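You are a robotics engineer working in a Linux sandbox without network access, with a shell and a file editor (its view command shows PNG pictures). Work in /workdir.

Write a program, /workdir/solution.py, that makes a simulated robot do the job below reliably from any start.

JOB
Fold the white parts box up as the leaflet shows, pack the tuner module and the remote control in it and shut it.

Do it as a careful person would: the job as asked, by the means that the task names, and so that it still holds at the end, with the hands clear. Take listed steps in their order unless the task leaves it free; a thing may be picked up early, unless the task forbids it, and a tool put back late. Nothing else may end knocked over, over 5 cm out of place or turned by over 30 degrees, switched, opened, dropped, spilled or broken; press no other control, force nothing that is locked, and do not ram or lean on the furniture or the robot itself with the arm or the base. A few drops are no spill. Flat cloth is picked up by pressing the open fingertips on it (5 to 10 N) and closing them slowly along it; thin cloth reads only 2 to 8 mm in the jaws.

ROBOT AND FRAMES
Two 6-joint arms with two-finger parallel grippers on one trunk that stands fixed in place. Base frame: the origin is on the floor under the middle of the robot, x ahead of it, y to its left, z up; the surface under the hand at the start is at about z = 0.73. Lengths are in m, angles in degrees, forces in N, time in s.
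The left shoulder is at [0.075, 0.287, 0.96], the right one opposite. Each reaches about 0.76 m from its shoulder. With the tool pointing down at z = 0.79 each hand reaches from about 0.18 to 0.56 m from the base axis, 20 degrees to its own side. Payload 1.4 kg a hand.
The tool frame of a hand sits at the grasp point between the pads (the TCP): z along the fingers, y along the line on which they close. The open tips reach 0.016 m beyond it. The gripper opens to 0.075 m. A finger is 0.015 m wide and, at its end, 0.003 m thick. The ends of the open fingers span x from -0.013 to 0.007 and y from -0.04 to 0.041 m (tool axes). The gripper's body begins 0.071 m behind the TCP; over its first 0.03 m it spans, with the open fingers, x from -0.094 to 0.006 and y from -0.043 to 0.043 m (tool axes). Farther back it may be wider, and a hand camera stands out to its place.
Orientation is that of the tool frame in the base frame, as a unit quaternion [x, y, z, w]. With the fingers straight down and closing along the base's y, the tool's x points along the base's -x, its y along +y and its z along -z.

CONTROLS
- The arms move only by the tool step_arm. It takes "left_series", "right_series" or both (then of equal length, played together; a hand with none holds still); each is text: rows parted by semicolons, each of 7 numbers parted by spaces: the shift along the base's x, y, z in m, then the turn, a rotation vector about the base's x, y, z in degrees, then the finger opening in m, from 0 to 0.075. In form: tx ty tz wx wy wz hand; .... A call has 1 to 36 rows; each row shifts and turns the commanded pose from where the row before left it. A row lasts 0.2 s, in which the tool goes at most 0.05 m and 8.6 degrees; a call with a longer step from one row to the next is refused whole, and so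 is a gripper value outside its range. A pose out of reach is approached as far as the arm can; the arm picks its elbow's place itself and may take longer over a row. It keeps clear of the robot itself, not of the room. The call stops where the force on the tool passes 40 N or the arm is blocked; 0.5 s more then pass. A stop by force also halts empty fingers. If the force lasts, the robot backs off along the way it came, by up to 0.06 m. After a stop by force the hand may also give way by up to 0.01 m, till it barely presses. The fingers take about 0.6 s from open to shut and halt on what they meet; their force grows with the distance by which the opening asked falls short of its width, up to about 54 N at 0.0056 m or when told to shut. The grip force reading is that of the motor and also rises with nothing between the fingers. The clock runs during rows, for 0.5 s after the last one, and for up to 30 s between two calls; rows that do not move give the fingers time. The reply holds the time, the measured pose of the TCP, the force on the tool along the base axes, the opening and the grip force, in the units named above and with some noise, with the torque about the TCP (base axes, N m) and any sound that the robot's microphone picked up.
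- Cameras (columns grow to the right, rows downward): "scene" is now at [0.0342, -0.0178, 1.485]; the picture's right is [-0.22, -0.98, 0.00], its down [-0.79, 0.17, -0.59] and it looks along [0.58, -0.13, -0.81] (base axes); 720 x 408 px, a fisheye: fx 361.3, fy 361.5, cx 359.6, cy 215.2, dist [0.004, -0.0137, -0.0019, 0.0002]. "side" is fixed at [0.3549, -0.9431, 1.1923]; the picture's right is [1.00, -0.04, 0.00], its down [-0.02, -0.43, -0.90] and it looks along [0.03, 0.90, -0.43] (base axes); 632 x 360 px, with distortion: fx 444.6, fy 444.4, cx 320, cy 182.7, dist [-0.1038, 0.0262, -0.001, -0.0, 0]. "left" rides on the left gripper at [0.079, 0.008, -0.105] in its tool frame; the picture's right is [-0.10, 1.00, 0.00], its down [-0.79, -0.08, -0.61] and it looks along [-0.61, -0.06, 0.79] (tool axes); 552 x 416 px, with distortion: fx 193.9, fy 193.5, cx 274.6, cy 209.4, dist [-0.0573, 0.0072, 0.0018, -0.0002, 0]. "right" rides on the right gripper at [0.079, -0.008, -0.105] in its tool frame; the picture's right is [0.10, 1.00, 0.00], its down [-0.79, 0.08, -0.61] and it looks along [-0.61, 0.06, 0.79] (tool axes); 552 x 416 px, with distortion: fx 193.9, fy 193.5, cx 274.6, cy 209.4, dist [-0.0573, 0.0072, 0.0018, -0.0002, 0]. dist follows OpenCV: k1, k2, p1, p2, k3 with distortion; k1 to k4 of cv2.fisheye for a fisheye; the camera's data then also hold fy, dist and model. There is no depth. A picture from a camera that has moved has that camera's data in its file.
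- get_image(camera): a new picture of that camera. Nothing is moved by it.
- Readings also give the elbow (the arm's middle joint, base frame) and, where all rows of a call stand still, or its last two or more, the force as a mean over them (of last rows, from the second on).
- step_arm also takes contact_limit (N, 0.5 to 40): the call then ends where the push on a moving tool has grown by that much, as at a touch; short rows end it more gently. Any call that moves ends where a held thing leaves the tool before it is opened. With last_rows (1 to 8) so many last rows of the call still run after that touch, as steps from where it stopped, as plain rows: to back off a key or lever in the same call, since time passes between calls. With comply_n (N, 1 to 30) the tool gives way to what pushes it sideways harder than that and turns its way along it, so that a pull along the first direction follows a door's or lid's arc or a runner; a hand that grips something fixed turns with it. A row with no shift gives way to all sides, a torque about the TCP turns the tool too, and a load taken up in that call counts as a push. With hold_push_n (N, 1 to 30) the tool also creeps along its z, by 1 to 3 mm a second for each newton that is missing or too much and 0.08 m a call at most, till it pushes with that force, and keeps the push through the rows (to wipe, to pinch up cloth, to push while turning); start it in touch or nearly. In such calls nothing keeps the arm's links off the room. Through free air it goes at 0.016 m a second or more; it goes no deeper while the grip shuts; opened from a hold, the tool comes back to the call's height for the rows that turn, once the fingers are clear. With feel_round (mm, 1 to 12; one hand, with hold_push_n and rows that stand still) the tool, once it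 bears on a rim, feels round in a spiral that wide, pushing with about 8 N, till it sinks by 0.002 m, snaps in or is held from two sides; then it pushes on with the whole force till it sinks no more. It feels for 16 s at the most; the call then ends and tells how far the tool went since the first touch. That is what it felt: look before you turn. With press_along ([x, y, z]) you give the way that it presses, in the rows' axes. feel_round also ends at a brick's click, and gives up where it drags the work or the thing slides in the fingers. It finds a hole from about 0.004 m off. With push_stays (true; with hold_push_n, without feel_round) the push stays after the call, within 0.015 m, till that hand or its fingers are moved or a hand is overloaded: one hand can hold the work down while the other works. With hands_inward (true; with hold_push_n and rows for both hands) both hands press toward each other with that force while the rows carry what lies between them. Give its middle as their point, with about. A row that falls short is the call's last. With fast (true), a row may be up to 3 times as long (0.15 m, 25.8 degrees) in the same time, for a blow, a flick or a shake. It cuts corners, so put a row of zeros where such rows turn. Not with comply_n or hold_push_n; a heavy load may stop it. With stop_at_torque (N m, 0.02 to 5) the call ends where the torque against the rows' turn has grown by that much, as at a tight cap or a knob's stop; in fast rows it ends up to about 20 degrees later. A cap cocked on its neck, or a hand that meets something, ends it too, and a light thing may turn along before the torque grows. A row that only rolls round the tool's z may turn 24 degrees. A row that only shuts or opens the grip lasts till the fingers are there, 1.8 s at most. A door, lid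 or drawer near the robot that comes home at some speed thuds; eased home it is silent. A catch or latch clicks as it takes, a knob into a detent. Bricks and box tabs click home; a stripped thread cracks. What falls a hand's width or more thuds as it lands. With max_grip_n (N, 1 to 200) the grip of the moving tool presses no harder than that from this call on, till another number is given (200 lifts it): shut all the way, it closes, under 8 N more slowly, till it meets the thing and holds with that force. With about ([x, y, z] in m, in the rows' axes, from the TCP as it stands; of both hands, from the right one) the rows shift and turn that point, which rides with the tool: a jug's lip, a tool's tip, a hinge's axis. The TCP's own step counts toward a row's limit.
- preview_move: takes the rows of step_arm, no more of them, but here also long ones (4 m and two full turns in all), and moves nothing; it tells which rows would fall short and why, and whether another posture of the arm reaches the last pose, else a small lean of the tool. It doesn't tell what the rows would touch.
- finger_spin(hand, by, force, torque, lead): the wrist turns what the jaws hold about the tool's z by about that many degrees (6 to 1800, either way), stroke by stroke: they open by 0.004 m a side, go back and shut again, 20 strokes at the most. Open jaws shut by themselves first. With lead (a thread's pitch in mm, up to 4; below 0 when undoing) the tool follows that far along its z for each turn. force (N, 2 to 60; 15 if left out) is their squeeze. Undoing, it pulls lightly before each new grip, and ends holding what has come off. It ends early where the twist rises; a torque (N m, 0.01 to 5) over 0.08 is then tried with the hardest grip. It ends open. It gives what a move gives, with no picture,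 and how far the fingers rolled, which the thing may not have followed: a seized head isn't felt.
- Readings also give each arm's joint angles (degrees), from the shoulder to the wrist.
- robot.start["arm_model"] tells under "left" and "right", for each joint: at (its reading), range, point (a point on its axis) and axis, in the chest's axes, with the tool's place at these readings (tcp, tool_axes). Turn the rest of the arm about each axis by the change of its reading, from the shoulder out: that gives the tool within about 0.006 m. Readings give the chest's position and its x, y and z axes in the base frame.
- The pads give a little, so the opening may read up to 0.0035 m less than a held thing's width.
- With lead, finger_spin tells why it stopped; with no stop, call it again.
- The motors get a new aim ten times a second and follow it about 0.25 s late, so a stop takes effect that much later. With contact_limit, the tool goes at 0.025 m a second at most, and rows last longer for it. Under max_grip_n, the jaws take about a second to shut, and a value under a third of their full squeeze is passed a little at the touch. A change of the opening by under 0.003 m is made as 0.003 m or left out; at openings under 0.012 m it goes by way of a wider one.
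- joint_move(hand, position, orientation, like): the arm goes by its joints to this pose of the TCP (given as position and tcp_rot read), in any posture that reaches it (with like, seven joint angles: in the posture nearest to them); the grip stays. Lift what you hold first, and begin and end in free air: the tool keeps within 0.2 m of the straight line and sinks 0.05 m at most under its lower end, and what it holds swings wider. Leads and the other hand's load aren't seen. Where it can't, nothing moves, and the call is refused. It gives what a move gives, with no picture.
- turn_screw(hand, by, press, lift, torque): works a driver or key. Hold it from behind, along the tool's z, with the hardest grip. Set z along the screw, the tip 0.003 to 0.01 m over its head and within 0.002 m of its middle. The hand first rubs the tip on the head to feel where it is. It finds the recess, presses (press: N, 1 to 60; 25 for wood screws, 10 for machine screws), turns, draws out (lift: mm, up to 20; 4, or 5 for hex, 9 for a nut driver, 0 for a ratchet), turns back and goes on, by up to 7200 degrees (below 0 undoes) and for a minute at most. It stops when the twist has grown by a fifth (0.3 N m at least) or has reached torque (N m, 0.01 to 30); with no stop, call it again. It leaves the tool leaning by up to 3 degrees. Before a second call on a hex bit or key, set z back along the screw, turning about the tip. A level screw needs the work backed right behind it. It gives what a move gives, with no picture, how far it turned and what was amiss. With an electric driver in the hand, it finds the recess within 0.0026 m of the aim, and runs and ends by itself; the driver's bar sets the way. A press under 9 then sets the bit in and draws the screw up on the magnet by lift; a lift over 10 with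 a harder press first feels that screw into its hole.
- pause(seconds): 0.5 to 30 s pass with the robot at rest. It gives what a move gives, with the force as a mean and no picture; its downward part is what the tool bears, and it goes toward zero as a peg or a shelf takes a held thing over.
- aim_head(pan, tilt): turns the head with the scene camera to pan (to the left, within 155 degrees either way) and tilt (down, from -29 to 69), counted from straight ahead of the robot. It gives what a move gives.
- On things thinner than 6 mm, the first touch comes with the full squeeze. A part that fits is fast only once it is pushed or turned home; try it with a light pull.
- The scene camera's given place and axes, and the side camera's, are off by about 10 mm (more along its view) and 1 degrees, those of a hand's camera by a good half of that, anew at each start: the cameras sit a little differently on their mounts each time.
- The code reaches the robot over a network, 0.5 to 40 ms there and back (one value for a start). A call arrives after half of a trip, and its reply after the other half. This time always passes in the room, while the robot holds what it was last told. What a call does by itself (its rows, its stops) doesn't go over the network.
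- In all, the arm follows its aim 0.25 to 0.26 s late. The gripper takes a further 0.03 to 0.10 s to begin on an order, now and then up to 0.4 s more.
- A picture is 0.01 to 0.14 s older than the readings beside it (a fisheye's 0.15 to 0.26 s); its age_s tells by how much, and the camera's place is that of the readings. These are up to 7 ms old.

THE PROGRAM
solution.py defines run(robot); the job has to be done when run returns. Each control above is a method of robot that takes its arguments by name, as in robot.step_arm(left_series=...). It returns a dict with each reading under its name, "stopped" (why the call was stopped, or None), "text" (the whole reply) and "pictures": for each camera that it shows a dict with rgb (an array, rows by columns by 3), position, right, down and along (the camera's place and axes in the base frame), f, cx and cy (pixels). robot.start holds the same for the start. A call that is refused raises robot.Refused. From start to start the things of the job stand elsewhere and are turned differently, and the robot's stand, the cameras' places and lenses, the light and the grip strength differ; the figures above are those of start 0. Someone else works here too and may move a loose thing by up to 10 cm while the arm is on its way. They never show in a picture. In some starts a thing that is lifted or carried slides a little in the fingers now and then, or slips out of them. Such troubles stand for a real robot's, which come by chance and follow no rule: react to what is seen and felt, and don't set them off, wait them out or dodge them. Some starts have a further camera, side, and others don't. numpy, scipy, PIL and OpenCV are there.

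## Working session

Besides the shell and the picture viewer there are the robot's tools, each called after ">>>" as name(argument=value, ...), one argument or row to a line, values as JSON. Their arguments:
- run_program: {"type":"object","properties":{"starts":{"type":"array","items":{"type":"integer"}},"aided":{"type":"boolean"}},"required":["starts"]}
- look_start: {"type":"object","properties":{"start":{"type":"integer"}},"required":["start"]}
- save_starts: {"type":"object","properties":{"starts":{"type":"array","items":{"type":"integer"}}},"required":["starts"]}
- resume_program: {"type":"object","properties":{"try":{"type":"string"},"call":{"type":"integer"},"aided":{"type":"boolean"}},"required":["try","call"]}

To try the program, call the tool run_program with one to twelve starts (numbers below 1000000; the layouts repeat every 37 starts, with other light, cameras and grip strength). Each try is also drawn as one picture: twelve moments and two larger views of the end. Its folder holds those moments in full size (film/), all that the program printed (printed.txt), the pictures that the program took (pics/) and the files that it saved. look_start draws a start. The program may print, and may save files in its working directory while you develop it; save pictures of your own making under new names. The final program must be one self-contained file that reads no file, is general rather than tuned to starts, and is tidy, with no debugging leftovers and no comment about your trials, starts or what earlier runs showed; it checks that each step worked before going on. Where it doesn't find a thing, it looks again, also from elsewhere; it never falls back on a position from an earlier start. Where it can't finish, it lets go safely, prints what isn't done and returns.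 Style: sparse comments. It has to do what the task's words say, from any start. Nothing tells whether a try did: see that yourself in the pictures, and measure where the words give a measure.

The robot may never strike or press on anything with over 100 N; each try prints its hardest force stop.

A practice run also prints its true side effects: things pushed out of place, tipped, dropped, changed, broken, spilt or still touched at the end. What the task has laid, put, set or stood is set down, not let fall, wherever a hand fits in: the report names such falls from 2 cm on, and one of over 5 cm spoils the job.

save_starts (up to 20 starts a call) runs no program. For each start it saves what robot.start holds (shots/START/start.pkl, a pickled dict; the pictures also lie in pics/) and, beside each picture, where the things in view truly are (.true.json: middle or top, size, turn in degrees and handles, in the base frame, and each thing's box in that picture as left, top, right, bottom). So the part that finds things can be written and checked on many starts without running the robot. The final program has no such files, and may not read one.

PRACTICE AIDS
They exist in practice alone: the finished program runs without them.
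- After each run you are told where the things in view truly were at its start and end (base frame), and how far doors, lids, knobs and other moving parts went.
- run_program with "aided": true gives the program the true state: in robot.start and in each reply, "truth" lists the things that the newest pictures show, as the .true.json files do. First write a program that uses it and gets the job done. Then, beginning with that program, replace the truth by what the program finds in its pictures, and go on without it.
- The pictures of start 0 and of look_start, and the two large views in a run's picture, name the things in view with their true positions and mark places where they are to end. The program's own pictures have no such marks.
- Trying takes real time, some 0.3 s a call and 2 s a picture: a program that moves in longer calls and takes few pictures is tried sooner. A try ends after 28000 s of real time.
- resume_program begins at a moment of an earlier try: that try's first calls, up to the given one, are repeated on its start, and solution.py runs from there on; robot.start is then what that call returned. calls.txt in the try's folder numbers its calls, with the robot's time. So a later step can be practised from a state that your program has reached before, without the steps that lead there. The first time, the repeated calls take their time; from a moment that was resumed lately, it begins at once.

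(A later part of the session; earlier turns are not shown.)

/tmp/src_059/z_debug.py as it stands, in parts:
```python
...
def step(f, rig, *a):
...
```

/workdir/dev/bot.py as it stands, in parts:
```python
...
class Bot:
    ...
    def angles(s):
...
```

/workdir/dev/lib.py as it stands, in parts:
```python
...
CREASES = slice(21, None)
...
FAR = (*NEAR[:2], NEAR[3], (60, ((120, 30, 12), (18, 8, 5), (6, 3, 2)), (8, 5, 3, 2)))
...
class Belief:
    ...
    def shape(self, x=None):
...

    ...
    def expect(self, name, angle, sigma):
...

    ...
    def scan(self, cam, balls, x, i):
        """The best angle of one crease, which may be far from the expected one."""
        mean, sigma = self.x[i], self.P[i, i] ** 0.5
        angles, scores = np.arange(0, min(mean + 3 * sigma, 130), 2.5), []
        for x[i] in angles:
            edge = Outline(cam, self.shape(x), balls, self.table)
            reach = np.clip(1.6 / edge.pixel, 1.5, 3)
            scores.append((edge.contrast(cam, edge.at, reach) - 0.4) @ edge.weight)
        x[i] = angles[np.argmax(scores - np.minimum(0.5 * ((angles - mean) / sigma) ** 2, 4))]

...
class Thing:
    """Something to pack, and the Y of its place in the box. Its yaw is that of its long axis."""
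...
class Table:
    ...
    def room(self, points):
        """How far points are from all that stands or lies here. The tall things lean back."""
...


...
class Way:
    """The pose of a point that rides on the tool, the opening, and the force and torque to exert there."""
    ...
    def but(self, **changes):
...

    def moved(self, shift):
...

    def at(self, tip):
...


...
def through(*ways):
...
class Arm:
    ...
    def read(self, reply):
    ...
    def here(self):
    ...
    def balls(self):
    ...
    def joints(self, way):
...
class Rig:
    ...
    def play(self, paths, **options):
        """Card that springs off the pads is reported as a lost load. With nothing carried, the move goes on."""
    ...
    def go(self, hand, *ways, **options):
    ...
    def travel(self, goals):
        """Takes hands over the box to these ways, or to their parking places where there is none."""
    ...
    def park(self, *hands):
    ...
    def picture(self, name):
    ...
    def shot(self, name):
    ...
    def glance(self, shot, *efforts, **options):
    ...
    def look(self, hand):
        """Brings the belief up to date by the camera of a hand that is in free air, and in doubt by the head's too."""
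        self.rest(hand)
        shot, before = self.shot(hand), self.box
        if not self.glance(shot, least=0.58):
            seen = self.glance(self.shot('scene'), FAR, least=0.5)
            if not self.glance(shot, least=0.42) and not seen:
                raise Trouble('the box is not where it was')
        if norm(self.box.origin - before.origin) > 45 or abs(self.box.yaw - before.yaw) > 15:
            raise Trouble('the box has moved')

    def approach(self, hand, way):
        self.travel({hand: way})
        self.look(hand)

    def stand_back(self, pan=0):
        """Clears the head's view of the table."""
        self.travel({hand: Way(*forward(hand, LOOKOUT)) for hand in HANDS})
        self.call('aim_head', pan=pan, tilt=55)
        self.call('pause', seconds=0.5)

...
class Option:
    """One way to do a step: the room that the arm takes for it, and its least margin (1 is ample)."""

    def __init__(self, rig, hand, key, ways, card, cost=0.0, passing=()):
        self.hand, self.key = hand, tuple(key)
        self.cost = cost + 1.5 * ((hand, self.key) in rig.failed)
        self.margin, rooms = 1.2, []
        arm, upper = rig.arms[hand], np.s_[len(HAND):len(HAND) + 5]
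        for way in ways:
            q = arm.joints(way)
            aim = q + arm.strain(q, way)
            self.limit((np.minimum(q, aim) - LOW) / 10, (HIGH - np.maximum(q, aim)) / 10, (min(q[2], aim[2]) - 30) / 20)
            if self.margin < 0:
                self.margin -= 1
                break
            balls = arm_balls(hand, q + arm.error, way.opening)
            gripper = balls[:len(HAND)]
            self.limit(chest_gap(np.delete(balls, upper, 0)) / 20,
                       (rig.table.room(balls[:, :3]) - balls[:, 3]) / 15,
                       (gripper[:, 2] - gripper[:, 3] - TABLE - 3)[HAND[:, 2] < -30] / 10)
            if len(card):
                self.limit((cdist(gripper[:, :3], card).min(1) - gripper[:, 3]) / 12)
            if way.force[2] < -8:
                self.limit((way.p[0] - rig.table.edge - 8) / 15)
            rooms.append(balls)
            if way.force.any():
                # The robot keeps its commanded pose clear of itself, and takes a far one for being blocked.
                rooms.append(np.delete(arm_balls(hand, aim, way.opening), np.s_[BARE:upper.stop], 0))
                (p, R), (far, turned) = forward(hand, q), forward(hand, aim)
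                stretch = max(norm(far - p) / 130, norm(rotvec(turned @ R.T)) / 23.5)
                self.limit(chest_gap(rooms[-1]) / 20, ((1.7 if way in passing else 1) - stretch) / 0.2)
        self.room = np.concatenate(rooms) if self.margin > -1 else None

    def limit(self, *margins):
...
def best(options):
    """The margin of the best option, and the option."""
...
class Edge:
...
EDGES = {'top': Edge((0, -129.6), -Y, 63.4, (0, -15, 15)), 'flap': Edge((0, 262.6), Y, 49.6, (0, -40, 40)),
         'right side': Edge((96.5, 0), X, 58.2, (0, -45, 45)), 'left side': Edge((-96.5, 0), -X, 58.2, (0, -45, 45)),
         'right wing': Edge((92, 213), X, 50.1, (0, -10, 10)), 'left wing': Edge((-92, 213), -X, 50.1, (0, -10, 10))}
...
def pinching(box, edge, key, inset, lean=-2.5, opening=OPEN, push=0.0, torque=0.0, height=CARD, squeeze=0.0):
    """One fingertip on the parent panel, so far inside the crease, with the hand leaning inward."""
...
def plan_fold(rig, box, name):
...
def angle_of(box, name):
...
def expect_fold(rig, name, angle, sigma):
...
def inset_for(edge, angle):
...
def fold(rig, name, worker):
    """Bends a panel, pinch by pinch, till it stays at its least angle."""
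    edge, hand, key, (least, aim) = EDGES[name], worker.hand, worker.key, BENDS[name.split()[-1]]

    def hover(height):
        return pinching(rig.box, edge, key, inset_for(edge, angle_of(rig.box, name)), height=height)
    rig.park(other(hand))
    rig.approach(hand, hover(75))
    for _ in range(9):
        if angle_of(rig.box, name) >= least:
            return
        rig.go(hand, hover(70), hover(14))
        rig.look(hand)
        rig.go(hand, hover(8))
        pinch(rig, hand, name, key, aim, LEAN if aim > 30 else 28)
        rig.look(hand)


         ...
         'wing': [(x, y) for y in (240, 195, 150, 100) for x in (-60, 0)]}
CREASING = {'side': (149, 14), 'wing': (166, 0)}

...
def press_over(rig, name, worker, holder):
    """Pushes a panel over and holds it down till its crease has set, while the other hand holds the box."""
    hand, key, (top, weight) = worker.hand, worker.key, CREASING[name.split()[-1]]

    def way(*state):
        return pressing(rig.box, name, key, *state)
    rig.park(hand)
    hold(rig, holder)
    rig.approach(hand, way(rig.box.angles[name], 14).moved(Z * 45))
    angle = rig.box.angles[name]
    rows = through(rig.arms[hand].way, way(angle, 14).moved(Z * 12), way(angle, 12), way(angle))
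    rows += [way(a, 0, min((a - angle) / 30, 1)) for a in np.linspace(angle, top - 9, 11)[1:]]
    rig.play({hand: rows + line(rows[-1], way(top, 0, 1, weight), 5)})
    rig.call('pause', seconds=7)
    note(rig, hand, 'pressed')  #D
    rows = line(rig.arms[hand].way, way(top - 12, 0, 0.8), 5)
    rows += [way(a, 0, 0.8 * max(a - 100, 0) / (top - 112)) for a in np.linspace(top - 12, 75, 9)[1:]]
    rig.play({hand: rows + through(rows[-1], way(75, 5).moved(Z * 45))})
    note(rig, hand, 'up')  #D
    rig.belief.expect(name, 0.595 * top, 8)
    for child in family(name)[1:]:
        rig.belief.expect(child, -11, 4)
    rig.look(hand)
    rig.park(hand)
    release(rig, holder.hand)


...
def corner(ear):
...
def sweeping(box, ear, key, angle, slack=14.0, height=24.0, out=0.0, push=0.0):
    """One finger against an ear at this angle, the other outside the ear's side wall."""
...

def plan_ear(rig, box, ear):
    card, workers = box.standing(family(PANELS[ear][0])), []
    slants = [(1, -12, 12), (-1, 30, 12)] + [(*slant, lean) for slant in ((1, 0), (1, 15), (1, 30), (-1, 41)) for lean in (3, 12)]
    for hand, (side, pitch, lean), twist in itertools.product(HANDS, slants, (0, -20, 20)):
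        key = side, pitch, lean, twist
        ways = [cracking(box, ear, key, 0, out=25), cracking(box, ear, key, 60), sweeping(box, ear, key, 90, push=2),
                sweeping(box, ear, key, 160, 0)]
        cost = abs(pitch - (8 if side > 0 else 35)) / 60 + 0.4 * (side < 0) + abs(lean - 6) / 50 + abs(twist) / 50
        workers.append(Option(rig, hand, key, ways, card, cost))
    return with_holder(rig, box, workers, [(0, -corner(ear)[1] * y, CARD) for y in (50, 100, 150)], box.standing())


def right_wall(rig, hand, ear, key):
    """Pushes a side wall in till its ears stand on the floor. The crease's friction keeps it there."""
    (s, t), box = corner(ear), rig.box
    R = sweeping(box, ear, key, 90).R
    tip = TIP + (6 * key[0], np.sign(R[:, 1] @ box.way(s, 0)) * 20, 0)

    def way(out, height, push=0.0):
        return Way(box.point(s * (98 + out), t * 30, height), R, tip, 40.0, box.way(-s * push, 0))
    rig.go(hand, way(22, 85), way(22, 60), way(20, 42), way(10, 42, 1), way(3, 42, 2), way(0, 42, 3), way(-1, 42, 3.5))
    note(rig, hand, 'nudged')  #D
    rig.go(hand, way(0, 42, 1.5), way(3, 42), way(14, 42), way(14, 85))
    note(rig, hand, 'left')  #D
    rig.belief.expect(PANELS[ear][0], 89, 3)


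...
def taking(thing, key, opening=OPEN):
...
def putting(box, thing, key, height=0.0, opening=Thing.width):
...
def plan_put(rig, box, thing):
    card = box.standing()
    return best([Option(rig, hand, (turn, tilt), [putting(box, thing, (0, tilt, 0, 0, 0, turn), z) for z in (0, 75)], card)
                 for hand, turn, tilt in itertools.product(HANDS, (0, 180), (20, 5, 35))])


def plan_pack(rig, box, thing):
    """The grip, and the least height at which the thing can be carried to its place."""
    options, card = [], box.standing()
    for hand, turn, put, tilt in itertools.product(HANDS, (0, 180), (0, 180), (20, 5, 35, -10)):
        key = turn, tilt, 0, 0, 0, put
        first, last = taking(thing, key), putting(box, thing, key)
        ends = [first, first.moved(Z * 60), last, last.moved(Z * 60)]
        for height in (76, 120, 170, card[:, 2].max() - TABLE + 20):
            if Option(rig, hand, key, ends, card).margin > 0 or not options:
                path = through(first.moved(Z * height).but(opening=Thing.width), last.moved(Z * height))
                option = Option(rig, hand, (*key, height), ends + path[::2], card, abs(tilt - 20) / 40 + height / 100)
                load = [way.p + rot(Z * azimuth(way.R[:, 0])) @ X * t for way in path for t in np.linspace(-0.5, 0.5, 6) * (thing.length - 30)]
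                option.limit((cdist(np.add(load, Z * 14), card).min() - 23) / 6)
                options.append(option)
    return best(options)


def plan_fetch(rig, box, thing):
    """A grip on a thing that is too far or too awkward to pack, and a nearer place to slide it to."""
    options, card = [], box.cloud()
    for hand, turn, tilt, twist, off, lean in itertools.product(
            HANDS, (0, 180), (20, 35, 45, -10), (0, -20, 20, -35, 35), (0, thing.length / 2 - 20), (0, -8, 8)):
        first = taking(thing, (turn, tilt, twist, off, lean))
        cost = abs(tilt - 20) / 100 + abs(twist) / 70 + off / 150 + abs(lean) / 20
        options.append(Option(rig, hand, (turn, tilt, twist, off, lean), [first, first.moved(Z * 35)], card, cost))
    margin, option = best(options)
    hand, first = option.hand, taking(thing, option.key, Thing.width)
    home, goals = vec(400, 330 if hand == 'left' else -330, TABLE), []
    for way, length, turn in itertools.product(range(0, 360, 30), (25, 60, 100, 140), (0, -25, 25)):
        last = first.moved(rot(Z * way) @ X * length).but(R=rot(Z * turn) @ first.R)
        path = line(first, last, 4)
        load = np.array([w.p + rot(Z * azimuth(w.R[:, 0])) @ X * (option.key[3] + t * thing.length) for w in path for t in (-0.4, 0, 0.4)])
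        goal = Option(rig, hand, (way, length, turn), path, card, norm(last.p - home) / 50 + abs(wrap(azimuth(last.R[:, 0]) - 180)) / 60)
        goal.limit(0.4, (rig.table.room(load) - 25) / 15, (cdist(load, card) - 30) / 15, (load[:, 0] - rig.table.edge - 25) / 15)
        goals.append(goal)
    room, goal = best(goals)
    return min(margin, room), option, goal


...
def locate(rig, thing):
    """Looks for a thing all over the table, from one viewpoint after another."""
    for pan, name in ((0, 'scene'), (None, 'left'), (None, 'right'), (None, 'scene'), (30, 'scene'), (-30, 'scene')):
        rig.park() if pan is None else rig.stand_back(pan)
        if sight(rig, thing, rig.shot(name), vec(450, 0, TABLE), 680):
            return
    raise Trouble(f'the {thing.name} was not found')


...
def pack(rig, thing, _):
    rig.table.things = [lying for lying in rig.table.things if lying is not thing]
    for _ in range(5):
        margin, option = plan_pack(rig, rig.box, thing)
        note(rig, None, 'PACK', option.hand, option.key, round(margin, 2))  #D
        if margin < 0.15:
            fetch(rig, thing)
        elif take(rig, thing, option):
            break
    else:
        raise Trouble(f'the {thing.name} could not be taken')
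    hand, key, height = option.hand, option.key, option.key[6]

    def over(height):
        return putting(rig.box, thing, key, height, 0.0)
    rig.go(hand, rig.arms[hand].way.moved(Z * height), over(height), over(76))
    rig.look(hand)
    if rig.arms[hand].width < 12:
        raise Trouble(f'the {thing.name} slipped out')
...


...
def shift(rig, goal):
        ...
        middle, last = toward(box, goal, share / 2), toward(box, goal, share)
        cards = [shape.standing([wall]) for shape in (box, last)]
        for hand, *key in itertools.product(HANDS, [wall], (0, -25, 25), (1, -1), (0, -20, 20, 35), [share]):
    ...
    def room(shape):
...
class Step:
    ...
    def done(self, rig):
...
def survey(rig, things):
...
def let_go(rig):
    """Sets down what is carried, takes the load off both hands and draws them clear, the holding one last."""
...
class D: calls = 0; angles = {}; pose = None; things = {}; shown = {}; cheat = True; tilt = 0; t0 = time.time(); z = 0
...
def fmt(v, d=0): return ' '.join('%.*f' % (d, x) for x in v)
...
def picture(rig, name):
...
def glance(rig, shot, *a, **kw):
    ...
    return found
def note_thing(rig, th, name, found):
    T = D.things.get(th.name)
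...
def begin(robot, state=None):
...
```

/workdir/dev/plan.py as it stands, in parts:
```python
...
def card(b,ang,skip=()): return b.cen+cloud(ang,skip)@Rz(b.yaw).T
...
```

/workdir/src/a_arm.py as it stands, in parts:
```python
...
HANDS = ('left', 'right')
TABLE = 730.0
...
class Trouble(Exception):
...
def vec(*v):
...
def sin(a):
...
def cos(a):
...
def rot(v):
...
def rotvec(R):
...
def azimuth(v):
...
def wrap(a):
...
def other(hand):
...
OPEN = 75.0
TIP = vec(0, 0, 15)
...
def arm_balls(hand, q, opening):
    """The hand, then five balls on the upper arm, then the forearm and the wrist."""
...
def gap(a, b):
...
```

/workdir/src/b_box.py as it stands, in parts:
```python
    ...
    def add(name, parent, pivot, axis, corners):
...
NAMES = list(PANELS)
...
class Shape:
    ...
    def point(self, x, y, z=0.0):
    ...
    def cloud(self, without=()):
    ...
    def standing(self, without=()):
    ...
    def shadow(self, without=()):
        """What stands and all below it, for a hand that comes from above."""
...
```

```bash
cd /workdir && cat > tools/ed.py <<'E'
import glob
def sub(*pairs):
    """Replace in whichever source file has the text; all must match exactly once before anything is written."""
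    S={f:open(f).read() for f in glob.glob('/workdir/src/*.py')}
    for a,b in pairs:
        hits=[f for f,s in S.items() if a in s]
        assert len(hits)==1 and S[hits[0]].count(a)==1,(hits,a)
        S[hits[0]]=S[hits[0]].replace(a,b)
    for f,s in S.items(): open(f,'w').write(s)
E
PYTHONPATH=tools python - <<'E'
from ed import sub
sub(
("CREASING = {'side': (149, 14), 'wing': (166, 0)}","CREASING = {'side': (146, 10), 'wing': (166, 0)}"),
("rig.belief.expect(child, -11, 4)","rig.belief.expect(child, -7, 10)"),
('''def plan_ear(rig, box, ear):''','''def righting(box, ear, key, out, height, push=0.0):
    """The outer finger against the ear's side wall."""
    (s, t), R = corner(ear), sweeping(box, ear, key, 90).R
    tip = TIP + (6 * key[0], np.sign(R[:, 1] @ box.way(s, 0)) * 20, 0)
    return Way(box.point(s * (98 + out), t * min(30, 36 - key[1] * 0.4), height), R, tip, 40.0, box.way(-s * push, 0))


def plan_ear(rig, box, ear):'''),
("sweeping(box, ear, key, 160, 0)]\n","sweeping(box, ear, key, 160, 0)] + [righting(box, ear, key, -1, 42, 3.5)] * ('back' in ear)\n"),
("""    (s, t), box = corner(ear), rig.box
    R = sweeping(box, ear, key, 90).R
    tip = TIP + (6 * key[0], np.sign(R[:, 1] @ box.way(s, 0)) * 20, 0)

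    def way(out, height, push=0.0):
        return Way(box.point(s * (98 + out), t * 30, height), R, tip, 40.0, box.way(-s * push, 0))
""","""    way = functools.partial(righting, rig.box, ear, key)
"""),
("angles, scores = np.arange(0, min(mean + 3 * sigma, 130), 2.5), []",
 "least = -90 if 'ear' in NAMES[i - CREASES.start + 1] else 0\n        angles, scores = np.arange(least, min(mean + 3 * sigma, 130), 2.5), []"),
("""    card = box.standing()
    return best([Option(rig, hand, (turn, tilt), [putting(box, thing, (0, tilt, 0, 0, 0, turn), z) for z in (0, 75)], card)
                 for hand, turn, tilt in itertools.product(HANDS, (0, 180), (20, 5, 35))])
""","""    card = box.standing()
    margin, option = best([Option(rig, hand, (turn, tilt), [putting(box, thing, (0, tilt, 0, 0, 0, turn), z) for z in (0, 75)], card)
                           for hand, turn, tilt in itertools.product(HANDS, (0, 180), (20, 5, 35))])
    return min(margin, (norm((card - thing.p)[:, :2], axis=1).min() - 62) / 40), option
"""),
("""    options, card = [], box.standing()
    for hand, turn, put, tilt""","""    options, card, shadow = [], box.standing(), box.shadow()
    for hand, turn, put, tilt"""),
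("""        ends = [first, first.moved(Z * 60), last, last.moved(Z * 60)]
        for height in (76, 120, 170, card[:, 2].max() - TABLE + 20):
            if Option(rig, hand, key, ends, card).margin > 0 or not options:
                path = through(first.moved(Z * height).but(opening=Thing.width), last.moved(Z * height))
                option = Option(rig, hand, (*key, height), ends + path[::2], card, abs(tilt - 20) / 40 + height / 100)
                load = [way.p + rot(Z * azimuth(way.R[:, 0])) @ X * t for way in path for t in np.linspace(-0.5, 0.5, 6) * (thing.length - 30)]
                option.limit((cdist(np.add(load, Z * 14), card).min() - 23) / 6)
                options.append(option)
""","""        ends = min(Option(rig, hand, key, [first, first.moved(Z * 60)], shadow, spare=10).margin,
                   Option(rig, hand, key, [last, last.moved(Z * 60)], card).margin)
        for height in (76, 120, 170, card[:, 2].max() - TABLE + 20) if ends > 0 or not options else ():
            path = through(first.moved(Z * height).but(opening=Thing.width), last.moved(Z * height))
            option = Option(rig, hand, (*key, height), path[::2], card, abs(tilt - 20) / 40 + height / 100, spare=10)
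            load = [way.p + rot(Z * azimuth(way.R[:, 0])) @ X * t for way in path for t in np.linspace(-0.5, 0.5, 6) * (thing.length - 30)]
            option.limit(ends, (cdist(np.add(load, Z * 14), card).min() - 23) / 6)
            options.append(option)
"""),
("    options, card = [], box.cloud()\n","    options, card = [], np.r_[box.cloud(), box.shadow()]\n"),
("[first, first.moved(Z * 35)], card, cost))","[first, first.moved(Z * 35)], card, cost, spare=10))"),
("abs(wrap(azimuth(last.R[:, 0]) - 180)) / 60)","abs(wrap(azimuth(last.R[:, 0]) - 180)) / 60, spare=10)"),
("    rig.park(other(hand))\n    rig.travel({hand: taking(thing, key).moved(Z * 75)})","    rig.park()\n    rig.travel({hand: taking(thing, key).moved(Z * 75)})"),
("""    hand, key, height = option.hand, option.key, option.key[6]
""","""    hand, key, height = option.hand, option.key, option.key[6]
    rig.watch()
"""),
("cost=0.0, passing=()):","cost=0.0, passing=(), spare=0.0):"),
("self.limit((cdist(gripper[:, :3], card).min(1) - gripper[:, 3]) / 12)","self.limit((cdist(balls[:, :3], card).min(1) - balls[:, 3] - spare) / 12)"),
("""                raise Trouble('the box is not where it was')
        if norm(self.box.origin - before.origin) > 45 or abs(self.box.yaw - before.yaw) > 15:
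            raise Trouble('the box has moved')
""","""                raise Trouble('the box is not where it was')
        self.compare(before, 45)

    def watch(self):
        \"\"\"Makes sure by the head's camera that the box has stayed.\"\"\"
        before = self.box
        self.glance(self.shot('scene'), FAR, least=0.5)
        self.compare(before, 15)

    def compare(self, before, most):
        if norm(self.box.origin - before.origin) > most or abs(self.box.yaw - before.yaw) > most / 3:
            raise Trouble('the box has moved')
"""),
("cards = [shape.standing([wall]) for shape in (box, last)]","cards = [shape.shadow([wall]) for shape in (box, last)]"),
("def note_thing(","""def note_route(rig, hand, ways):
    arm = rig.arms[hand]; cloud = rig.box.cloud(); gaps = []
    for w in ways:
        b = arm_balls(hand, arm.joints(w) + arm.error, w.opening)
        gaps.append([(cdist(b[:, :3], cloud).min(1) - b[:, 3]).min(), (rig.table.room(b[:, :3]) - b[:, 3]).min() if rig.table else 99, gap(b, rig.arms[other(hand)].balls())])
    gaps = np.array(gaps)
    if gaps.min() < 12: print('  ', D.calls, 'ROUTE', hand, 'gaps', fmt(gaps.min(0)), 'at', gaps.argmin(0), 'of', len(gaps))
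def note_thing("""))
E
cat > exp/pinch.py <<'E'


def probe(rig, name):
    margin, o = plan_fold(rig, rig.box, name); hand, key, edge = o.hand, o.key, EDGES[name]
    if margin < 0.2: return
    inset = inset_for(edge, 0)
    hover = lambda h: pinching(rig.box, edge, key, inset, height=h)
    rig.park(other(hand)); rig.approach(hand, hover(75)); rig.go(hand, hover(70), hover(14)); rig.look(hand); rig.go(hand, hover(8))
    box = rig.box; arm = rig.arms[hand]
    def way(*s, **m): return pinching(box, edge, key, inset, *s, **m)
    def tell(tag):
        w = arm.here(); R = rot(rotvec(w.R @ way(0).R.T)); lean = -rotvec(R) @ box.way(*edge.along)
        sgn = np.sign(w.tip[1]); tips = [w.at(vec(w.tip[0], s * sgn * arm.width / 2, 15)).p for s in (1, -1)]
        rig.picture(hand)
        loc = [((t - box.point(*edge.middle)) @ box.way(*edge.out), t[2] - TABLE) for t in tips]
        print('   ', D.calls, tag, 'g %.1f f %.1f lean %.1f' % (arm.width, rig.reply[hand + '_grip_force'], lean), 'in', fmt(loc[0], 1), 'out', fmt((loc[1][0] - edge.width, loc[1][1]), 1), 'true', D.angles.get(name), fmt(D.pose, 1))
    print('==', name, hand, key); tell('hover')
    rig.play({hand: [way(-2.5, height=z) for z in (5, 3, 2)] + [way(-2.5, OPEN, 22 * t, -500 * t) for t in np.linspace(0.2, 1, 5)]}, max_grip_n=16); tell('push')
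    g = inset + edge.width + 1.5
    rig.play({hand: [way(-2.5, g, 22, -500, squeeze=7)] * 2}); tell('bite')
    for lean in (3, 9, 16, 24):
        c = lean + np.degrees(np.arcsin(inset * sin(lean) / edge.width))
        rig.play({hand: [way(lean, inset * cos(lean) + edge.width * cos(c - lean) + 1.5, 20, 250, squeeze=9)]}); tell('lean%d' % lean)
    rig.play({hand: [way(24, OPEN, 12), way(15, OPEN, 6), way(5, height=6)]}); rig.go(hand, way(height=14), way(height=70), max_grip_n=200)
    expect_fold(rig, name, 10, 12); rig.look(hand)


def run(robot):
    rig = begin(robot); things = [Thing('tuner module', 70, False, -17), Thing('remote control', 120, True, 33)]
    survey(rig, things)
    for name in ('left side', 'right side', 'left wing', 'right wing', 'flap'):
        try: probe(rig, name)
        except Trouble as e: print('TROUBLE', e); let_go(rig)
E
python tools/build.py exp/pinch.py
```

```text
(no output)
```

>>> run_program(
  starts=[37,41,71],
  aided=true,
)

```text
start 37: the program ran to its end; ended at 96 s after 126 calls; force stops 0; side effects: none; picture: runs/062_start37/film.png
truly, at the start (base frame, m): white parts box middle [0.469, -0.008, 0.731], turned 152.0 degrees; tuner module middle [0.459, 0.279, 0.738], turned -118.0 degrees; white parts box inside top [0.468, -0.009, 0.733], turned 152.0 degrees; remote control middle [0.363, -0.421, 0.738], turned -89.0 degrees; white parts box right side middle [0.357, 0.05, 0.731], turned to -0.0 degrees (shut 90.0, open 0.0); white parts box right lid wing middle [0.275, -0.132, 0.731], turned to 0.0 degrees (shut 90.0, open 0.0); white parts box right back ear middle [0.312, -0.036, 0.731], turned to 0.0 degrees (shut 90.0, open 0.0); white parts box lid middle [0.378, -0.182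, 0.731], turned to 0.0 degrees (shut 90.0, open 0.0); white parts box lid flap middle [0.336, -0.262, 0.731], turned to -0.0 degrees (shut 90.0, open 0.0); white parts box right front ear middle [0.403, 0.137, 0.731], turned to -0.0 degrees (shut 90.0, open 0.0); white parts box back wall middle [0.422, -0.097, 0.731], turned to -0.0 degrees (shut 90.0, open 0.0); white parts box left lid wing middle [0.477, -0.237, 0.731], turned to 0.0 degrees (shut 90.0, open 0.0); white parts box front wall middle [0.515, 0.082, 0.731], turned to -0.0 degrees (shut 90.0, open 0.0); white parts box left back ear middle [0.535, -0.152, 0.731], turned to 0.0 degrees (shut 90.0, open 0.0); white parts box wall top middle [0.53, 0.11, 0.731], turned to -0.0 degrees (shut 90.0, open 0.0); white parts box inner wall middle [0.545, 0.139, 0.731], turned to -0.0 degrees (shut 90.0, open 0.0)
truly, at the end (base frame, m): white parts box middle [0.466, -0.008, 0.732], turned 152.0 degrees; tuner module middle [0.459, 0.279, 0.738], turned -118.0 degrees; white parts box inside top [0.465, -0.01, 0.733], turned 152.0 degrees; remote control middle [0.363, -0.421, 0.738], turned -89.0 degrees; white parts box lid flap middle [0.333, -0.262, 0.736], turned to 11.3 degrees (shut 90.0, open 0.0); white parts box lid middle [0.375, -0.182, 0.731], turned to 0.0 degrees (shut 90.0, open 0.0); white parts box right lid wing middle [0.272, -0.132, 0.732], turned to 0.8 degrees (shut 90.0, open 0.0); white parts box left lid wing middle [0.474, -0.238, 0.734], turned to 5.8 degrees (shut 90.0, open 0.0); white parts box back wall middle [0.419, -0.098, 0.732], turned to -0.0 degrees (shut 90.0, open 0.0); white parts box right back ear middle [0.309, -0.037, 0.735], turned to 0.1 degrees (shut 90.0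, open 0.0); white parts box left back ear middle [0.531, -0.153, 0.736], turned to 0.1 degrees (shut 90.0, open 0.0); white parts box right front ear middle [0.4, 0.136, 0.735], turned to -0.0 degrees (shut 90.0, open 0.0); white parts box right side middle [0.354, 0.05, 0.735], turned to 7.1 degrees (shut 90.0, open 0.0); white parts box left side middle [0.577, -0.066, 0.736], turned to 8.3 degrees (shut 90.0, open 0.0); green magnet ring middle [0.338, -0.586, 0.745], turned -78.0 degrees; spacer ring middle [0.438, -0.585, 0.745], turned -90.0 degrees
truly, parts that move: white parts box right side turns from 90 (shut) to 0 (open) degrees: -0 at the start, -0 to 27.7 on the way, 7.1 at the end; white parts box right lid wing turns from 90 (shut) to 0 (open) degrees: 0 at the start, 0 to 9.1 on the way, 0.8 at the end; white parts box right back ear turns from 90 (shut) to 0 (open) degrees: 0 at the start, 0 to 0.1 on the way, 0.1 at the end; white parts box lid turns from 90 (shut) to 0 (open) degrees: 0 at the start, -0.1 to 0.1 on the way, 0 at the end; white parts box lid flap turns from 90 (shut) to 0 (open) degrees: -0 at the start, -0 to 33 on the way, 11.3 at the end; white parts box right front ear turns from 90 (shut) to 0 (open) degrees: -0 at the start, -0 to -0 on the way, -0 at the end; white parts box back wall turns from 90 (shut) to 0 (open) degrees: -0 at the start, -0.1 to 0.2 on the way, -0 at the end; white parts box left lid wing turns from 90 (shut) to 0 (open) degrees: 0 at the start, 0 to 15.9 on the way, 5.8 at the end

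start 41: the program ran to its end; ended at 68 s after 78 calls; force stops 0; side effects: none; picture: runs/062_start41/film.png
truly, at the start (base frame, m): white parts box middle [0.436, 0.011, 0.731], turned -7.0 degrees; tuner module middle [0.457, 0.448, 0.738], turned 76.0 degrees; white parts box inside top [0.436, 0.013, 0.733], turned -7.0 degrees; remote control middle [0.334, -0.262, 0.738], turned -118.0 degrees; white parts box left back ear middle [0.324, 0.124, 0.731], turned to 0.0 degrees (shut 90.0, open 0.0); white parts box left lid wing middle [0.348, 0.223, 0.731], turned to 0.0 degrees (shut 90.0, open 0.0); white parts box left front ear middle [0.299, -0.07, 0.731], turned to -0.0 degrees (shut 90.0, open 0.0); white parts box left side middle [0.311, 0.027, 0.731], turned to 0.0 degrees (shut 90.0, open 0.0); white parts box back wall middle [0.449, 0.111, 0.731], turned to -0.0 degrees (shut 90.0, open 0.0); white parts box lid middle [0.461, 0.206, 0.731], turned to -0.0 degrees (shut 90.0, open 0.0); white parts box front wall middle [0.423, -0.089, 0.731], turned to -0.0 degrees (shut 90.0, open 0.0); white parts box wall top middle [0.419, -0.121, 0.731], turned to -0.0 degrees (shut 90.0, open 0.0); white parts box inner wall middle [0.415, -0.153, 0.731], turned to -0.0 degrees (shut 90.0, open 0.0); white parts box lid flap middle [0.472, 0.296, 0.731], turned to -0.0 degrees (shut 90.0, open 0.0); white parts box right lid wing middle [0.574, 0.195, 0.731], turned to 0.0 degrees (shut 90.0, open 0.0); white parts box right back ear middle [0.573, 0.092, 0.731], turned to 0.0 degrees (shut 90.0, open 0.0)
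truly, at the end (base frame, m): white parts box middle [0.434, 0.013, 0.732], turned -8.0 degrees; tuner module middle [0.457, 0.448, 0.738], turned 76.0 degrees; white parts box inside top [0.434, 0.015, 0.733], turned -8.0 degrees; remote control middle [0.334, -0.262, 0.738], turned -118.0 degrees; white parts box lid flap middle [0.472, 0.298, 0.733], turned to 3.6 degrees (shut 90.0, open 0.0); white parts box lid middle [0.46, 0.208, 0.731], turned to 0.0 degrees (shut 90.0, open 0.0); white parts box left lid wing middle [0.347, 0.226, 0.732], turned to 0.2 degrees (shut 90.0, open 0.0); white parts box right lid wing middle [0.573, 0.196, 0.732], turned to 0.1 degrees (shut 90.0, open 0.0); white parts box back wall middle [0.447, 0.113, 0.732], turned to -0.0 degrees (shut 90.0, open 0.0); green magnet ring middle [0.338, -0.436, 0.745], turned -78.0 degrees; white parts box left back ear middle [0.323, 0.127, 0.736], turned to 0.0 degrees (shut 90.0, open 0.0); white parts box right back ear middle [0.571, 0.094, 0.733], turned to 0.1 degrees (shut 90.0, open 0.0); blue magnet ring middle [0.338, -0.502, 0.745], turned -78.0 degrees; spacer ring middle [0.438, -0.435, 0.745], turned -90.0 degrees; red magnet ring middle [0.433, -0.5, 0.745], turned -105.0 degrees; ring board middle [0.388, -0.535, 0.737], turned -90.0 degrees
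truly, parts that move: white parts box left back ear turns from 90 (shut) to 0 (open) degrees: 0 at the start, 0 to 0 on the way, 0 at the end; white parts box left lid wing turns from 90 (shut) to 0 (open) degrees: 0 at the start, 0 to 0.2 on the way, 0.2 at the end; white parts box left front ear turns from 90 (shut) to 0 (open) degrees: -0 at the start, -0 to -0 on the way, 0 at the end; white parts box left side turns from 90 (shut) to 0 (open) degrees: 0 at the start, 0 to 29.6 on the way, 8.1 at the end; white parts box back wall turns from 90 (shut) to 0 (open) degrees: -0 at the start, -0 to -0 on the way, -0 at the end; white parts box lid turns from 90 (shut) to 0 (open) degrees: -0 at the start, -0 to -0 on the way, 0 at the end; white parts box front wall turns from 90 (shut) to 0 (open) degrees: -0 at the start, -0 to -0 on the way, 0 at the end; white parts box wall top turns from 90 (shut) to 0 (open) degrees: -0 at the start, -0 to -0 on the way, -0 at the end

start 71: the program ran to its end; ended at 84 s after 104 calls; force stops 0; side effects: none; picture: runs/062_start71/film.png
truly, at the start (base frame, m): white parts box middle [0.309, 0.012, 0.731], turned -26.0 degrees; tuner module middle [0.259, 0.376, 0.738], turned -97.0 degrees; white parts box inside top [0.31, 0.014, 0.733], turned -26.0 degrees; remote control middle [0.366, -0.325, 0.738], turned -78.0 degrees; white parts box right front ear middle [0.378, -0.131, 0.731], turned to -0.0 degrees (shut 90.0, open 0.0); white parts box right side middle [0.421, -0.044, 0.731], turned to -0.0 degrees (shut 90.0, open 0.0); white parts box front wall middle [0.264, -0.078, 0.731], turned to -0.0 degrees (shut 90.0, open 0.0); white parts box wall top middle [0.25, -0.107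, 0.731], turned to -0.0 degrees (shut 90.0, open 0.0); white parts box left lid wing middle [0.296, 0.241, 0.731], turned to 0.0 degrees (shut 90.0, open 0.0); white parts box lid middle [0.396, 0.188, 0.731], turned to -0.0 degrees (shut 90.0, open 0.0); white parts box inner wall middle [0.235, -0.136, 0.731], turned to -0.0 degrees (shut 90.0, open 0.0); white parts box back wall middle [0.354, 0.102, 0.731], turned to -0.0 degrees (shut 90.0, open 0.0); white parts box left back ear middle [0.24, 0.155, 0.731], turned to 0.0 degrees (shut 90.0, open 0.0); white parts box lid flap middle [0.437, 0.269, 0.731], turned to -0.0 degrees (shut 90.0, open 0.0); white parts box right lid wing middle [0.5, 0.14, 0.731], turned to 0.0 degrees (shut 90.0, open 0.0); white parts box right back ear middle [0.465, 0.044, 0.731], turned to 0.0 degrees (shut 90.0, open 0.0)
truly, at the end (base frame, m): white parts box middle [0.309, 0.015, 0.732], turned -26.0 degrees; tuner module middle [0.259, 0.376, 0.738], turned -97.0 degrees; white parts box inside top [0.309, 0.016, 0.733], turned -26.0 degrees; remote control middle [0.366, -0.325, 0.738], turned -78.0 degrees; white parts box lid flap middle [0.434, 0.272, 0.736], turned to 11.5 degrees (shut 90.0, open 0.0); white parts box lid middle [0.394, 0.191, 0.731], turned to 0.0 degrees (shut 90.0, open 0.0); white parts box right lid wing middle [0.498, 0.144, 0.734], turned to 5.8 degrees (shut 90.0, open 0.0); white parts box left lid wing middle [0.294, 0.243, 0.736], turned to 11.2 degrees (shut 90.0, open 0.0); white parts box back wall middle [0.353, 0.105, 0.732], turned to -0.0 degrees (shut 90.0, open 0.0); white parts box right back ear middle [0.464, 0.047, 0.734], turned to 0.0 degrees (shut 90.0, open 0.0); white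 parts box left back ear middle [0.238, 0.157, 0.732], turned to 0.0 degrees (shut 90.0, open 0.0); white parts box inner wall middle [0.236, -0.134, 0.732], turned to -0.0 degrees (shut 90.0, open 0.0); white parts box right front ear middle [0.379, -0.128, 0.734], turned to 0.0 degrees (shut 90.0, open 0.0); spacer ring middle [0.338, -0.585, 0.745], turned -90.0 degrees; white parts box right side middle [0.422, -0.04, 0.734], turned to 4.4 degrees (shut 90.0, open 0.0); white parts box wall top middle [0.25, -0.105, 0.732], turned to -0.0 degrees (shut 90.0, open 0.0)
truly, parts that move: white parts box right front ear turns from 90 (shut) to 0 (open) degrees: -0 at the start, -0 to -0 on the way, 0 at the end; white parts box right side turns from 90 (shut) to 0 (open) degrees: -0 at the start, -0 to 13.3 on the way, 4.4 at the end; white parts box front wall turns from 90 (shut) to 0 (open) degrees: -0 at the start, -0 to 0.1 on the way, 0.1 at the end; white parts box wall top turns from 90 (shut) to 0 (open) degrees: -0 at the start, -0 to -0 on the way, -0 at the end; white parts box left lid wing turns from 90 (shut) to 0 (open) degrees: 0 at the start, 0 to 34.5 on the way, 11.2 at the end; white parts box lid turns from 90 (shut) to 0 (open) degrees: -0 at the start, -0.1 to 0.1 on the way, 0 at the end; white parts box inner wall turns from 90 (shut) to 0 (open) degrees: -0 at the start, -0 to -0 on the way, -0 at the end; white parts box back wall turns from 90 (shut) to 0 (open) degrees: -0 at the start, -0.1 to 0.1 on the way, -0 at the end
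```

```bash
cd /workdir && for s in 37 41 71; do grep -vE "SEEN|table|VISION|hover|lean16" runs/062_start$s/log.txt | awk '/==/{print;next} {printf "  %s %s g%s f%s L%s in %s,%s out %s,%s T%s\n",$1,$2,$4,$6,$8,$10,$11,$13,$14,$16}' ; done
```

```text
== left side right (-45, -1, 25)
  17 push g75.0 f0.0 L-2.2 in -11.7,-3.4 out 5.0,-6.3 T0.0
  19 bite g66.3 f13.2 L-2.3 in -8.4,-3.3 out -0.3,-6.0 T0.4
  21 lean3 g63.6 f7.4 L3.8 in -5.9,-1.5 out -0.6,2.7 T7.1
  23 lean9 g63.6 f7.1 L9.7 in -7.2,-2.0 out -2.7,8.7 T13.7
  26 >> gin f1 Lhand): in arm,was out (hand,on Toutside);
  TROUBLE a gwas fshort: Lin in 1,(right out the,arm Tblocked
== right side right (45, 1, 12)
  40 push g74.1 f0.0 L-0.9 in -6.4,-1.1 out 9.5,-2.3 T0.0
  42 bite g66.0 f5.0 L-0.5 in -1.5,-2.1 out 6.3,-2.6 T0.1
  44 lean3 g63.6 f9.3 L4.7 in -0.5,-2.4 out 4.7,2.9 T5.4
  46 lean9 g63.3 f7.9 L10.1 in -0.9,-1.8 out 3.2,9.3 T11.6
  50 lean24 g61.2 f4.8 L24.2 in -1.9,-0.5 out -4.3,24.6 T27.7
== left wing right (0, -1, 0)
  64 push g75.0 f0.1 L-2.6 in -19.0,-1.7 out 5.8,-5.1 T0.1
  66 bite g66.9 f13.6 L-2.7 in -18.3,-1.6 out -1.6,-4.7 T0.2
  68 lean3 g66.3 f13.5 L3.5 in -16.6,-0.8 out -0.5,3.2 T8.3
  70 lean9 g66.0 f10.4 L8.7 in -18.1,-0.5 out -2.9,9.5 T15.9
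  74 lean24 g58.2 f0.0 L23.4 in -17.8,0.3 out -14.5,23.5 T5.8
== right wing right (-10, 1, -12)
  88 push g75.0 f0.0 L-2.5 in -17.9,-1.2 out 6.9,-4.5 T0.1
  90 bite g68.1 f10.4 L-2.9 in -18.0,-1.0 out -0.1,-4.5 T0.3
  92 lean3 g63.0 f9.5 L3.7 in -12.7,-1.4 out 0.1,2.7 T9.1
  94 lean9 g60.9 f0.0 L9.4 in -12.4,-1.3 out -2.5,8.6 T0.8
  98 lean24 g60.6 f0.0 L24.9 in -13.4,-1.1 out -8.5,24.4 T0.8
== flap right (0, -1, 0)
  112 push g74.4 f0.0 L-1.0 in -15.6,-0.3 out 9.2,-1.6 T0.2
  114 bite g66.6 f12.3 L-1.1 in -12.6,-0.4 out 4.4,-1.7 T0.4
  116 lean3 g65.7 f10.6 L4.2 in -12.4,-0.7 out 3.5,4.1 T7.2
  118 lean9 g63.9 f10.0 L10.2 in -12.1,0.1 out 1.2,11.4 T15.5
  122 lean24 g59.1 f2.1 L25.0 in -10.2,1.0 out -6.3,25.9 T33.0
== left side right (45, 1, 25)
  17 push g74.6 f0.1 L-0.5 in -3.3,0.8 out 13.1,0.2 T0.0
  19 bite g65.5 f8.8 L-0.5 in -1.2,-1.2 out 6.1,-1.8 T0.1
  21 lean3 g63.8 f11.1 L5.1 in 0.2,1.3 out 5.6,7.0 T6.2
  23 lean9 g63.6 f10.0 L10.6 in -1.2,2.7 out 3.1,14.4 T12.8
  27 lean24 g60.9 f4.8 L25.2 in -2.8,4.4 out -5.9,30.3 T29.6
== right side right (-45, -1, 25)
  41 push g74.7 f0.1 L-2.9 in -13.0,0.3 out 3.4,-3.4 T0.0
  43 bite g66.1 f9.3 L-3.1 in -11.0,0.1 out -3.2,-3.5 T0.0
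  45 lean3 g63.3 f8.7 L2.6 in -8.1,1.7 out -3.1,4.5 T5.9
  47 lean9 g63.0 f6.4 L8.4 in -8.8,1.8 out -4.6,11.1 T12.7
  50 >> gin f1 Lhand): in arm,was out (hand,on Toutside);
  TROUBLE a gwas fshort: Lin in 1,(right out the,arm Tblocked
== flap left (0, 1, 0)
  64 push g74.8 f0.0 L-1.6 in -18.1,-1.4 out 7.1,-3.4 T0.1
  66 bite g67.8 f12.3 L-1.8 in -17.1,-0.8 out 1.0,-2.9 T0.1
  68 lean3 g67.4 f10.2 L4.1 in -15.9,-0.2 out 1.7,4.7 T8.0
  70 lean9 g63.4 f6.1 L10.1 in -13.7,-0.1 out -0.9,11.0 T15.7
  74 lean24 g59.8 f0.0 L24.9 in -13.2,-0.0 out -8.6,25.2 T3.6
== right side right (0, -1, 0)
  17 push g74.9 f0.0 L-2.0 in -10.8,-1.7 out 5.8,-4.3 T0.0
  19 bite g68.6 f15.1 L-2.2 in -9.8,-1.1 out 0.6,-3.7 T0.0
  21 lean3 g68.2 f13.3 L3.9 in -8.5,-0.2 out 1.3,4.4 T6.9
  23 lean9 g67.7 f10.8 L9.1 in -9.5,0.0 out -0.9,10.8 T13.3
  27 lean24 g60.7 f0.0 L23.6 in -10.0,0.8 out -12.6,25.1 T4.4
== left wing left (0, -1, -12)
  42 push g74.9 f0.0 L-0.9 in -12.0,0.7 out 12.8,-0.5 T0.0
  44 bite g65.5 f6.6 L-1.3 in -11.4,1.0 out 4.0,-0.5 T0.3
  46 lean3 g64.6 f15.1 L4.8 in -8.7,0.9 out 5.6,6.3 T7.8
  48 lean9 g63.6 f10.7 L10.5 in -9.7,1.8 out 2.7,13.4 T15.7
  52 lean24 g59.5 f2.9 L25.0 in -9.7,2.4 out -5.9,27.6 T34.5
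== right wing left (0, 1, 0)
  66 push g74.4 f0.1 L-2.3 in -17.6,0.6 out 6.6,-2.4 T0.2
  68 bite g65.5 f11.3 L-2.7 in -17.4,0.7 out -2.1,-2.4 T0.1
  70 lean3 g65.5 f10.0 L2.8 in -16.7,1.1 out -1.4,4.3 T7.5
  72 lean9 g63.1 f11.1 L9.2 in -15.9,1.1 out -3.7,11.1 T15.6
  76 lean24 g58.8 f0.1 L23.5 in -16.5,0.7 out -12.7,24.1 T5.8
== flap left (0, 1, 0)
  90 push g74.4 f0.2 L-2.4 in -19.6,1.9 out 5.2,-1.3 T0.2
  92 bite g68.2 f12.6 L-2.6 in -18.9,1.5 out -0.4,-1.5 T0.6
  94 lean3 g67.7 f10.9 L3.0 in -17.8,1.6 out 0.3,5.1 T7.7
  96 lean9 g67.2 f14.9 L8.8 in -18.3,2.0 out -1.5,12.3 T15.8
  100 lean24 g60.7 f5.2 L23.9 in -15.9,2.3 out -10.0,26.9 T35.4
```

```bash
cd /workdir && PYTHONPATH=tools python - <<'E'
from ed import sub
sub(("""    for _ in range(9):
        if angle_of(rig.box, name) >= least:
            return
""","""    angles = [-9, -9, -9]
    while True:
        angles.append(angle_of(rig.box, name))
        if angles[-1] >= least or angles[-1] < angles[-4] + 2:
            return
"""),
("""    for _ in range(5):
        if step.done(rig):""","""    for _ in range(6):
        if step.done(rig):"""))
E
python tools/build.py exp/full.py; export OMP_NUM_THREADS=1; python /tmp/p.py
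```

```text
37 e250 465 -6 153 right | 0.9 1.0 | [398 -5 179] 1.1 1.0 1.0 1.0 1.0 1.0 1.2 1.0 | 1.0 1.0 1.2 1.0 1.1 | 0.3 0.1 | 0.6 (0.6 t20 h76) 0.9 (0.9 t20 h227) 1.0 20s
41 e245 430 8 353 left | 1.2 1.0 | [398 5 361] 1.1 1.0 1.0 1.0 1.0 1.0 1.2 1.0 | 1.0 1.0 1.2 1.0 1.1 | 0.3 0.1 | 0.6 (0.6 t20 h227) 0.9 (0.9 t20 h76) 1.0 20s
47 e205 459 46 146 right | 0.6 1.0 | [383 20 179] 1.0 1.0 1.0 1.0 1.0 1.0 1.2 1.0 | 0.7 0.9 1.2 1.0 1.2 | 0.4 0.1 | 0.6 (0.6 t5 h76) 0.9 (0.6 t35 h227) 1.0 25s
49 e200 338 159 215 left | 1.2 1.0 | [398 145 172] 0.5 1.0 1.0 1.0 1.0 1.0 1.2 0.7 | 1.1 1.0 0.7 1.0 0.4 | [353 95 158] 0.7 [413 20 179] 0.2 | 0.6 (0.6 t20 h76) 0.9 (0.7 t20 h227) 1.0 50s
50 e335 493 67 163 right | [428 -5 163] 0.5 1.0 | [398 -5 179] 1.1 1.0 1.0 1.0 1.0 1.0 1.2 1.0 | [443 -5 179] 0.5 1.0 1.1 1.0 1.2 | 0.3 0.1 | 0.6 (0.6 t20 h76) 0.9 (-1.6 t20 h227) F(0.4 (180, 20, 0, 0, 8) (150, 140, -25)) 1.0 28s
55 e350 504 61 193 right | [443 70 193] 0.7 1.0 | [428 45 179] 0.7 1.0 1.0 1.0 1.0 1.0 1.2 1.0 | [458 70 179] 0.5 1.0 0.5 1.0 1.1 | [413 -5 179] 0.3 0.2 | 0.6 (-4.1 t20 h76) F(0.4 (180, 45, 20, 15.0, 0) (210, 140, 0)) 0.9 (0.6 t35 h227) 1.0 27s
60 e190 322 -4 342 right | 1.2 1.0 | [398 5 361] 1.0 1.0 1.0 1.0 1.0 1.0 1.2 1.0 | 1.2 1.0 1.0 1.0 1.1 | 0.3 0.1 | 0.6 (-4.0 t20 h76) F(0.4 (180, -10, -20, 0, 8) (0, 140, 25)) 0.9 (0.9 t20 h76) 1.0 26s
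63 e255 423 31 170 right | 1.1 1.0 | [398 -5 179] 1.1 1.0 1.0 1.0 1.0 1.0 1.2 1.0 | 1.0 1.0 1.2 1.0 1.1 | 0.3 0.1 | 0.6 (0.6 t20 h76) 0.9 (-3.7 t20 h76) F(0.4 (180, 35, 35, 0, 0) (210, 140, 25)) 1.0 25s
64 e190 376 -76 3 right | 1.2 1.0 | 0.5 0.9 1.0 1.0 1.0 1.0 1.2 0.8 | 1.2 1.0 0.5 0.9 1.2 | [398 -20 1] 0.4 0.1 | 0.6 (0.6 t20 h227) 0.9 (0.9 t20 h76) 1.0 27s
68 e205 365 188 356 right | 1.2 1.0 | [413 105 361] 0.7 1.0 1.0 1.0 1.0 1.0 1.1 1.0 | [398 5 361] 1.2 1.0 1.0 1.0 1.1 | 0.3 0.1 | [398 30 361] 0.6 (0.6 t20 h227) 0.5 (0.2 t20 h76) 1.0 24s
71 e185 304 12 334 right | 1.2 1.0 | [398 5 361] 1.0 1.0 0.8 1.0 1.0 1.0 1.2 1.0 | 1.2 1.0 1.0 1.0 1.1 | 0.3 0.1 | 0.6 (-5.2 t20 h76) F(0.4 (180, -10, -35, 0, 8) (330, 140, 25)) 0.9 (0.9 t20 h76) 1.0 26s
73 e195 324 27 26 right | 1.2 1.0 | [398 5 1] 1.0 1.0 1.0 1.0 1.0 1.0 1.2 1.0 | 1.2 1.0 1.0 1.0 1.1 | 0.3 0.1 | 0.6 (0.6 t20 h227) 0.9 (0.9 t20 h76) 1.0 24s
```

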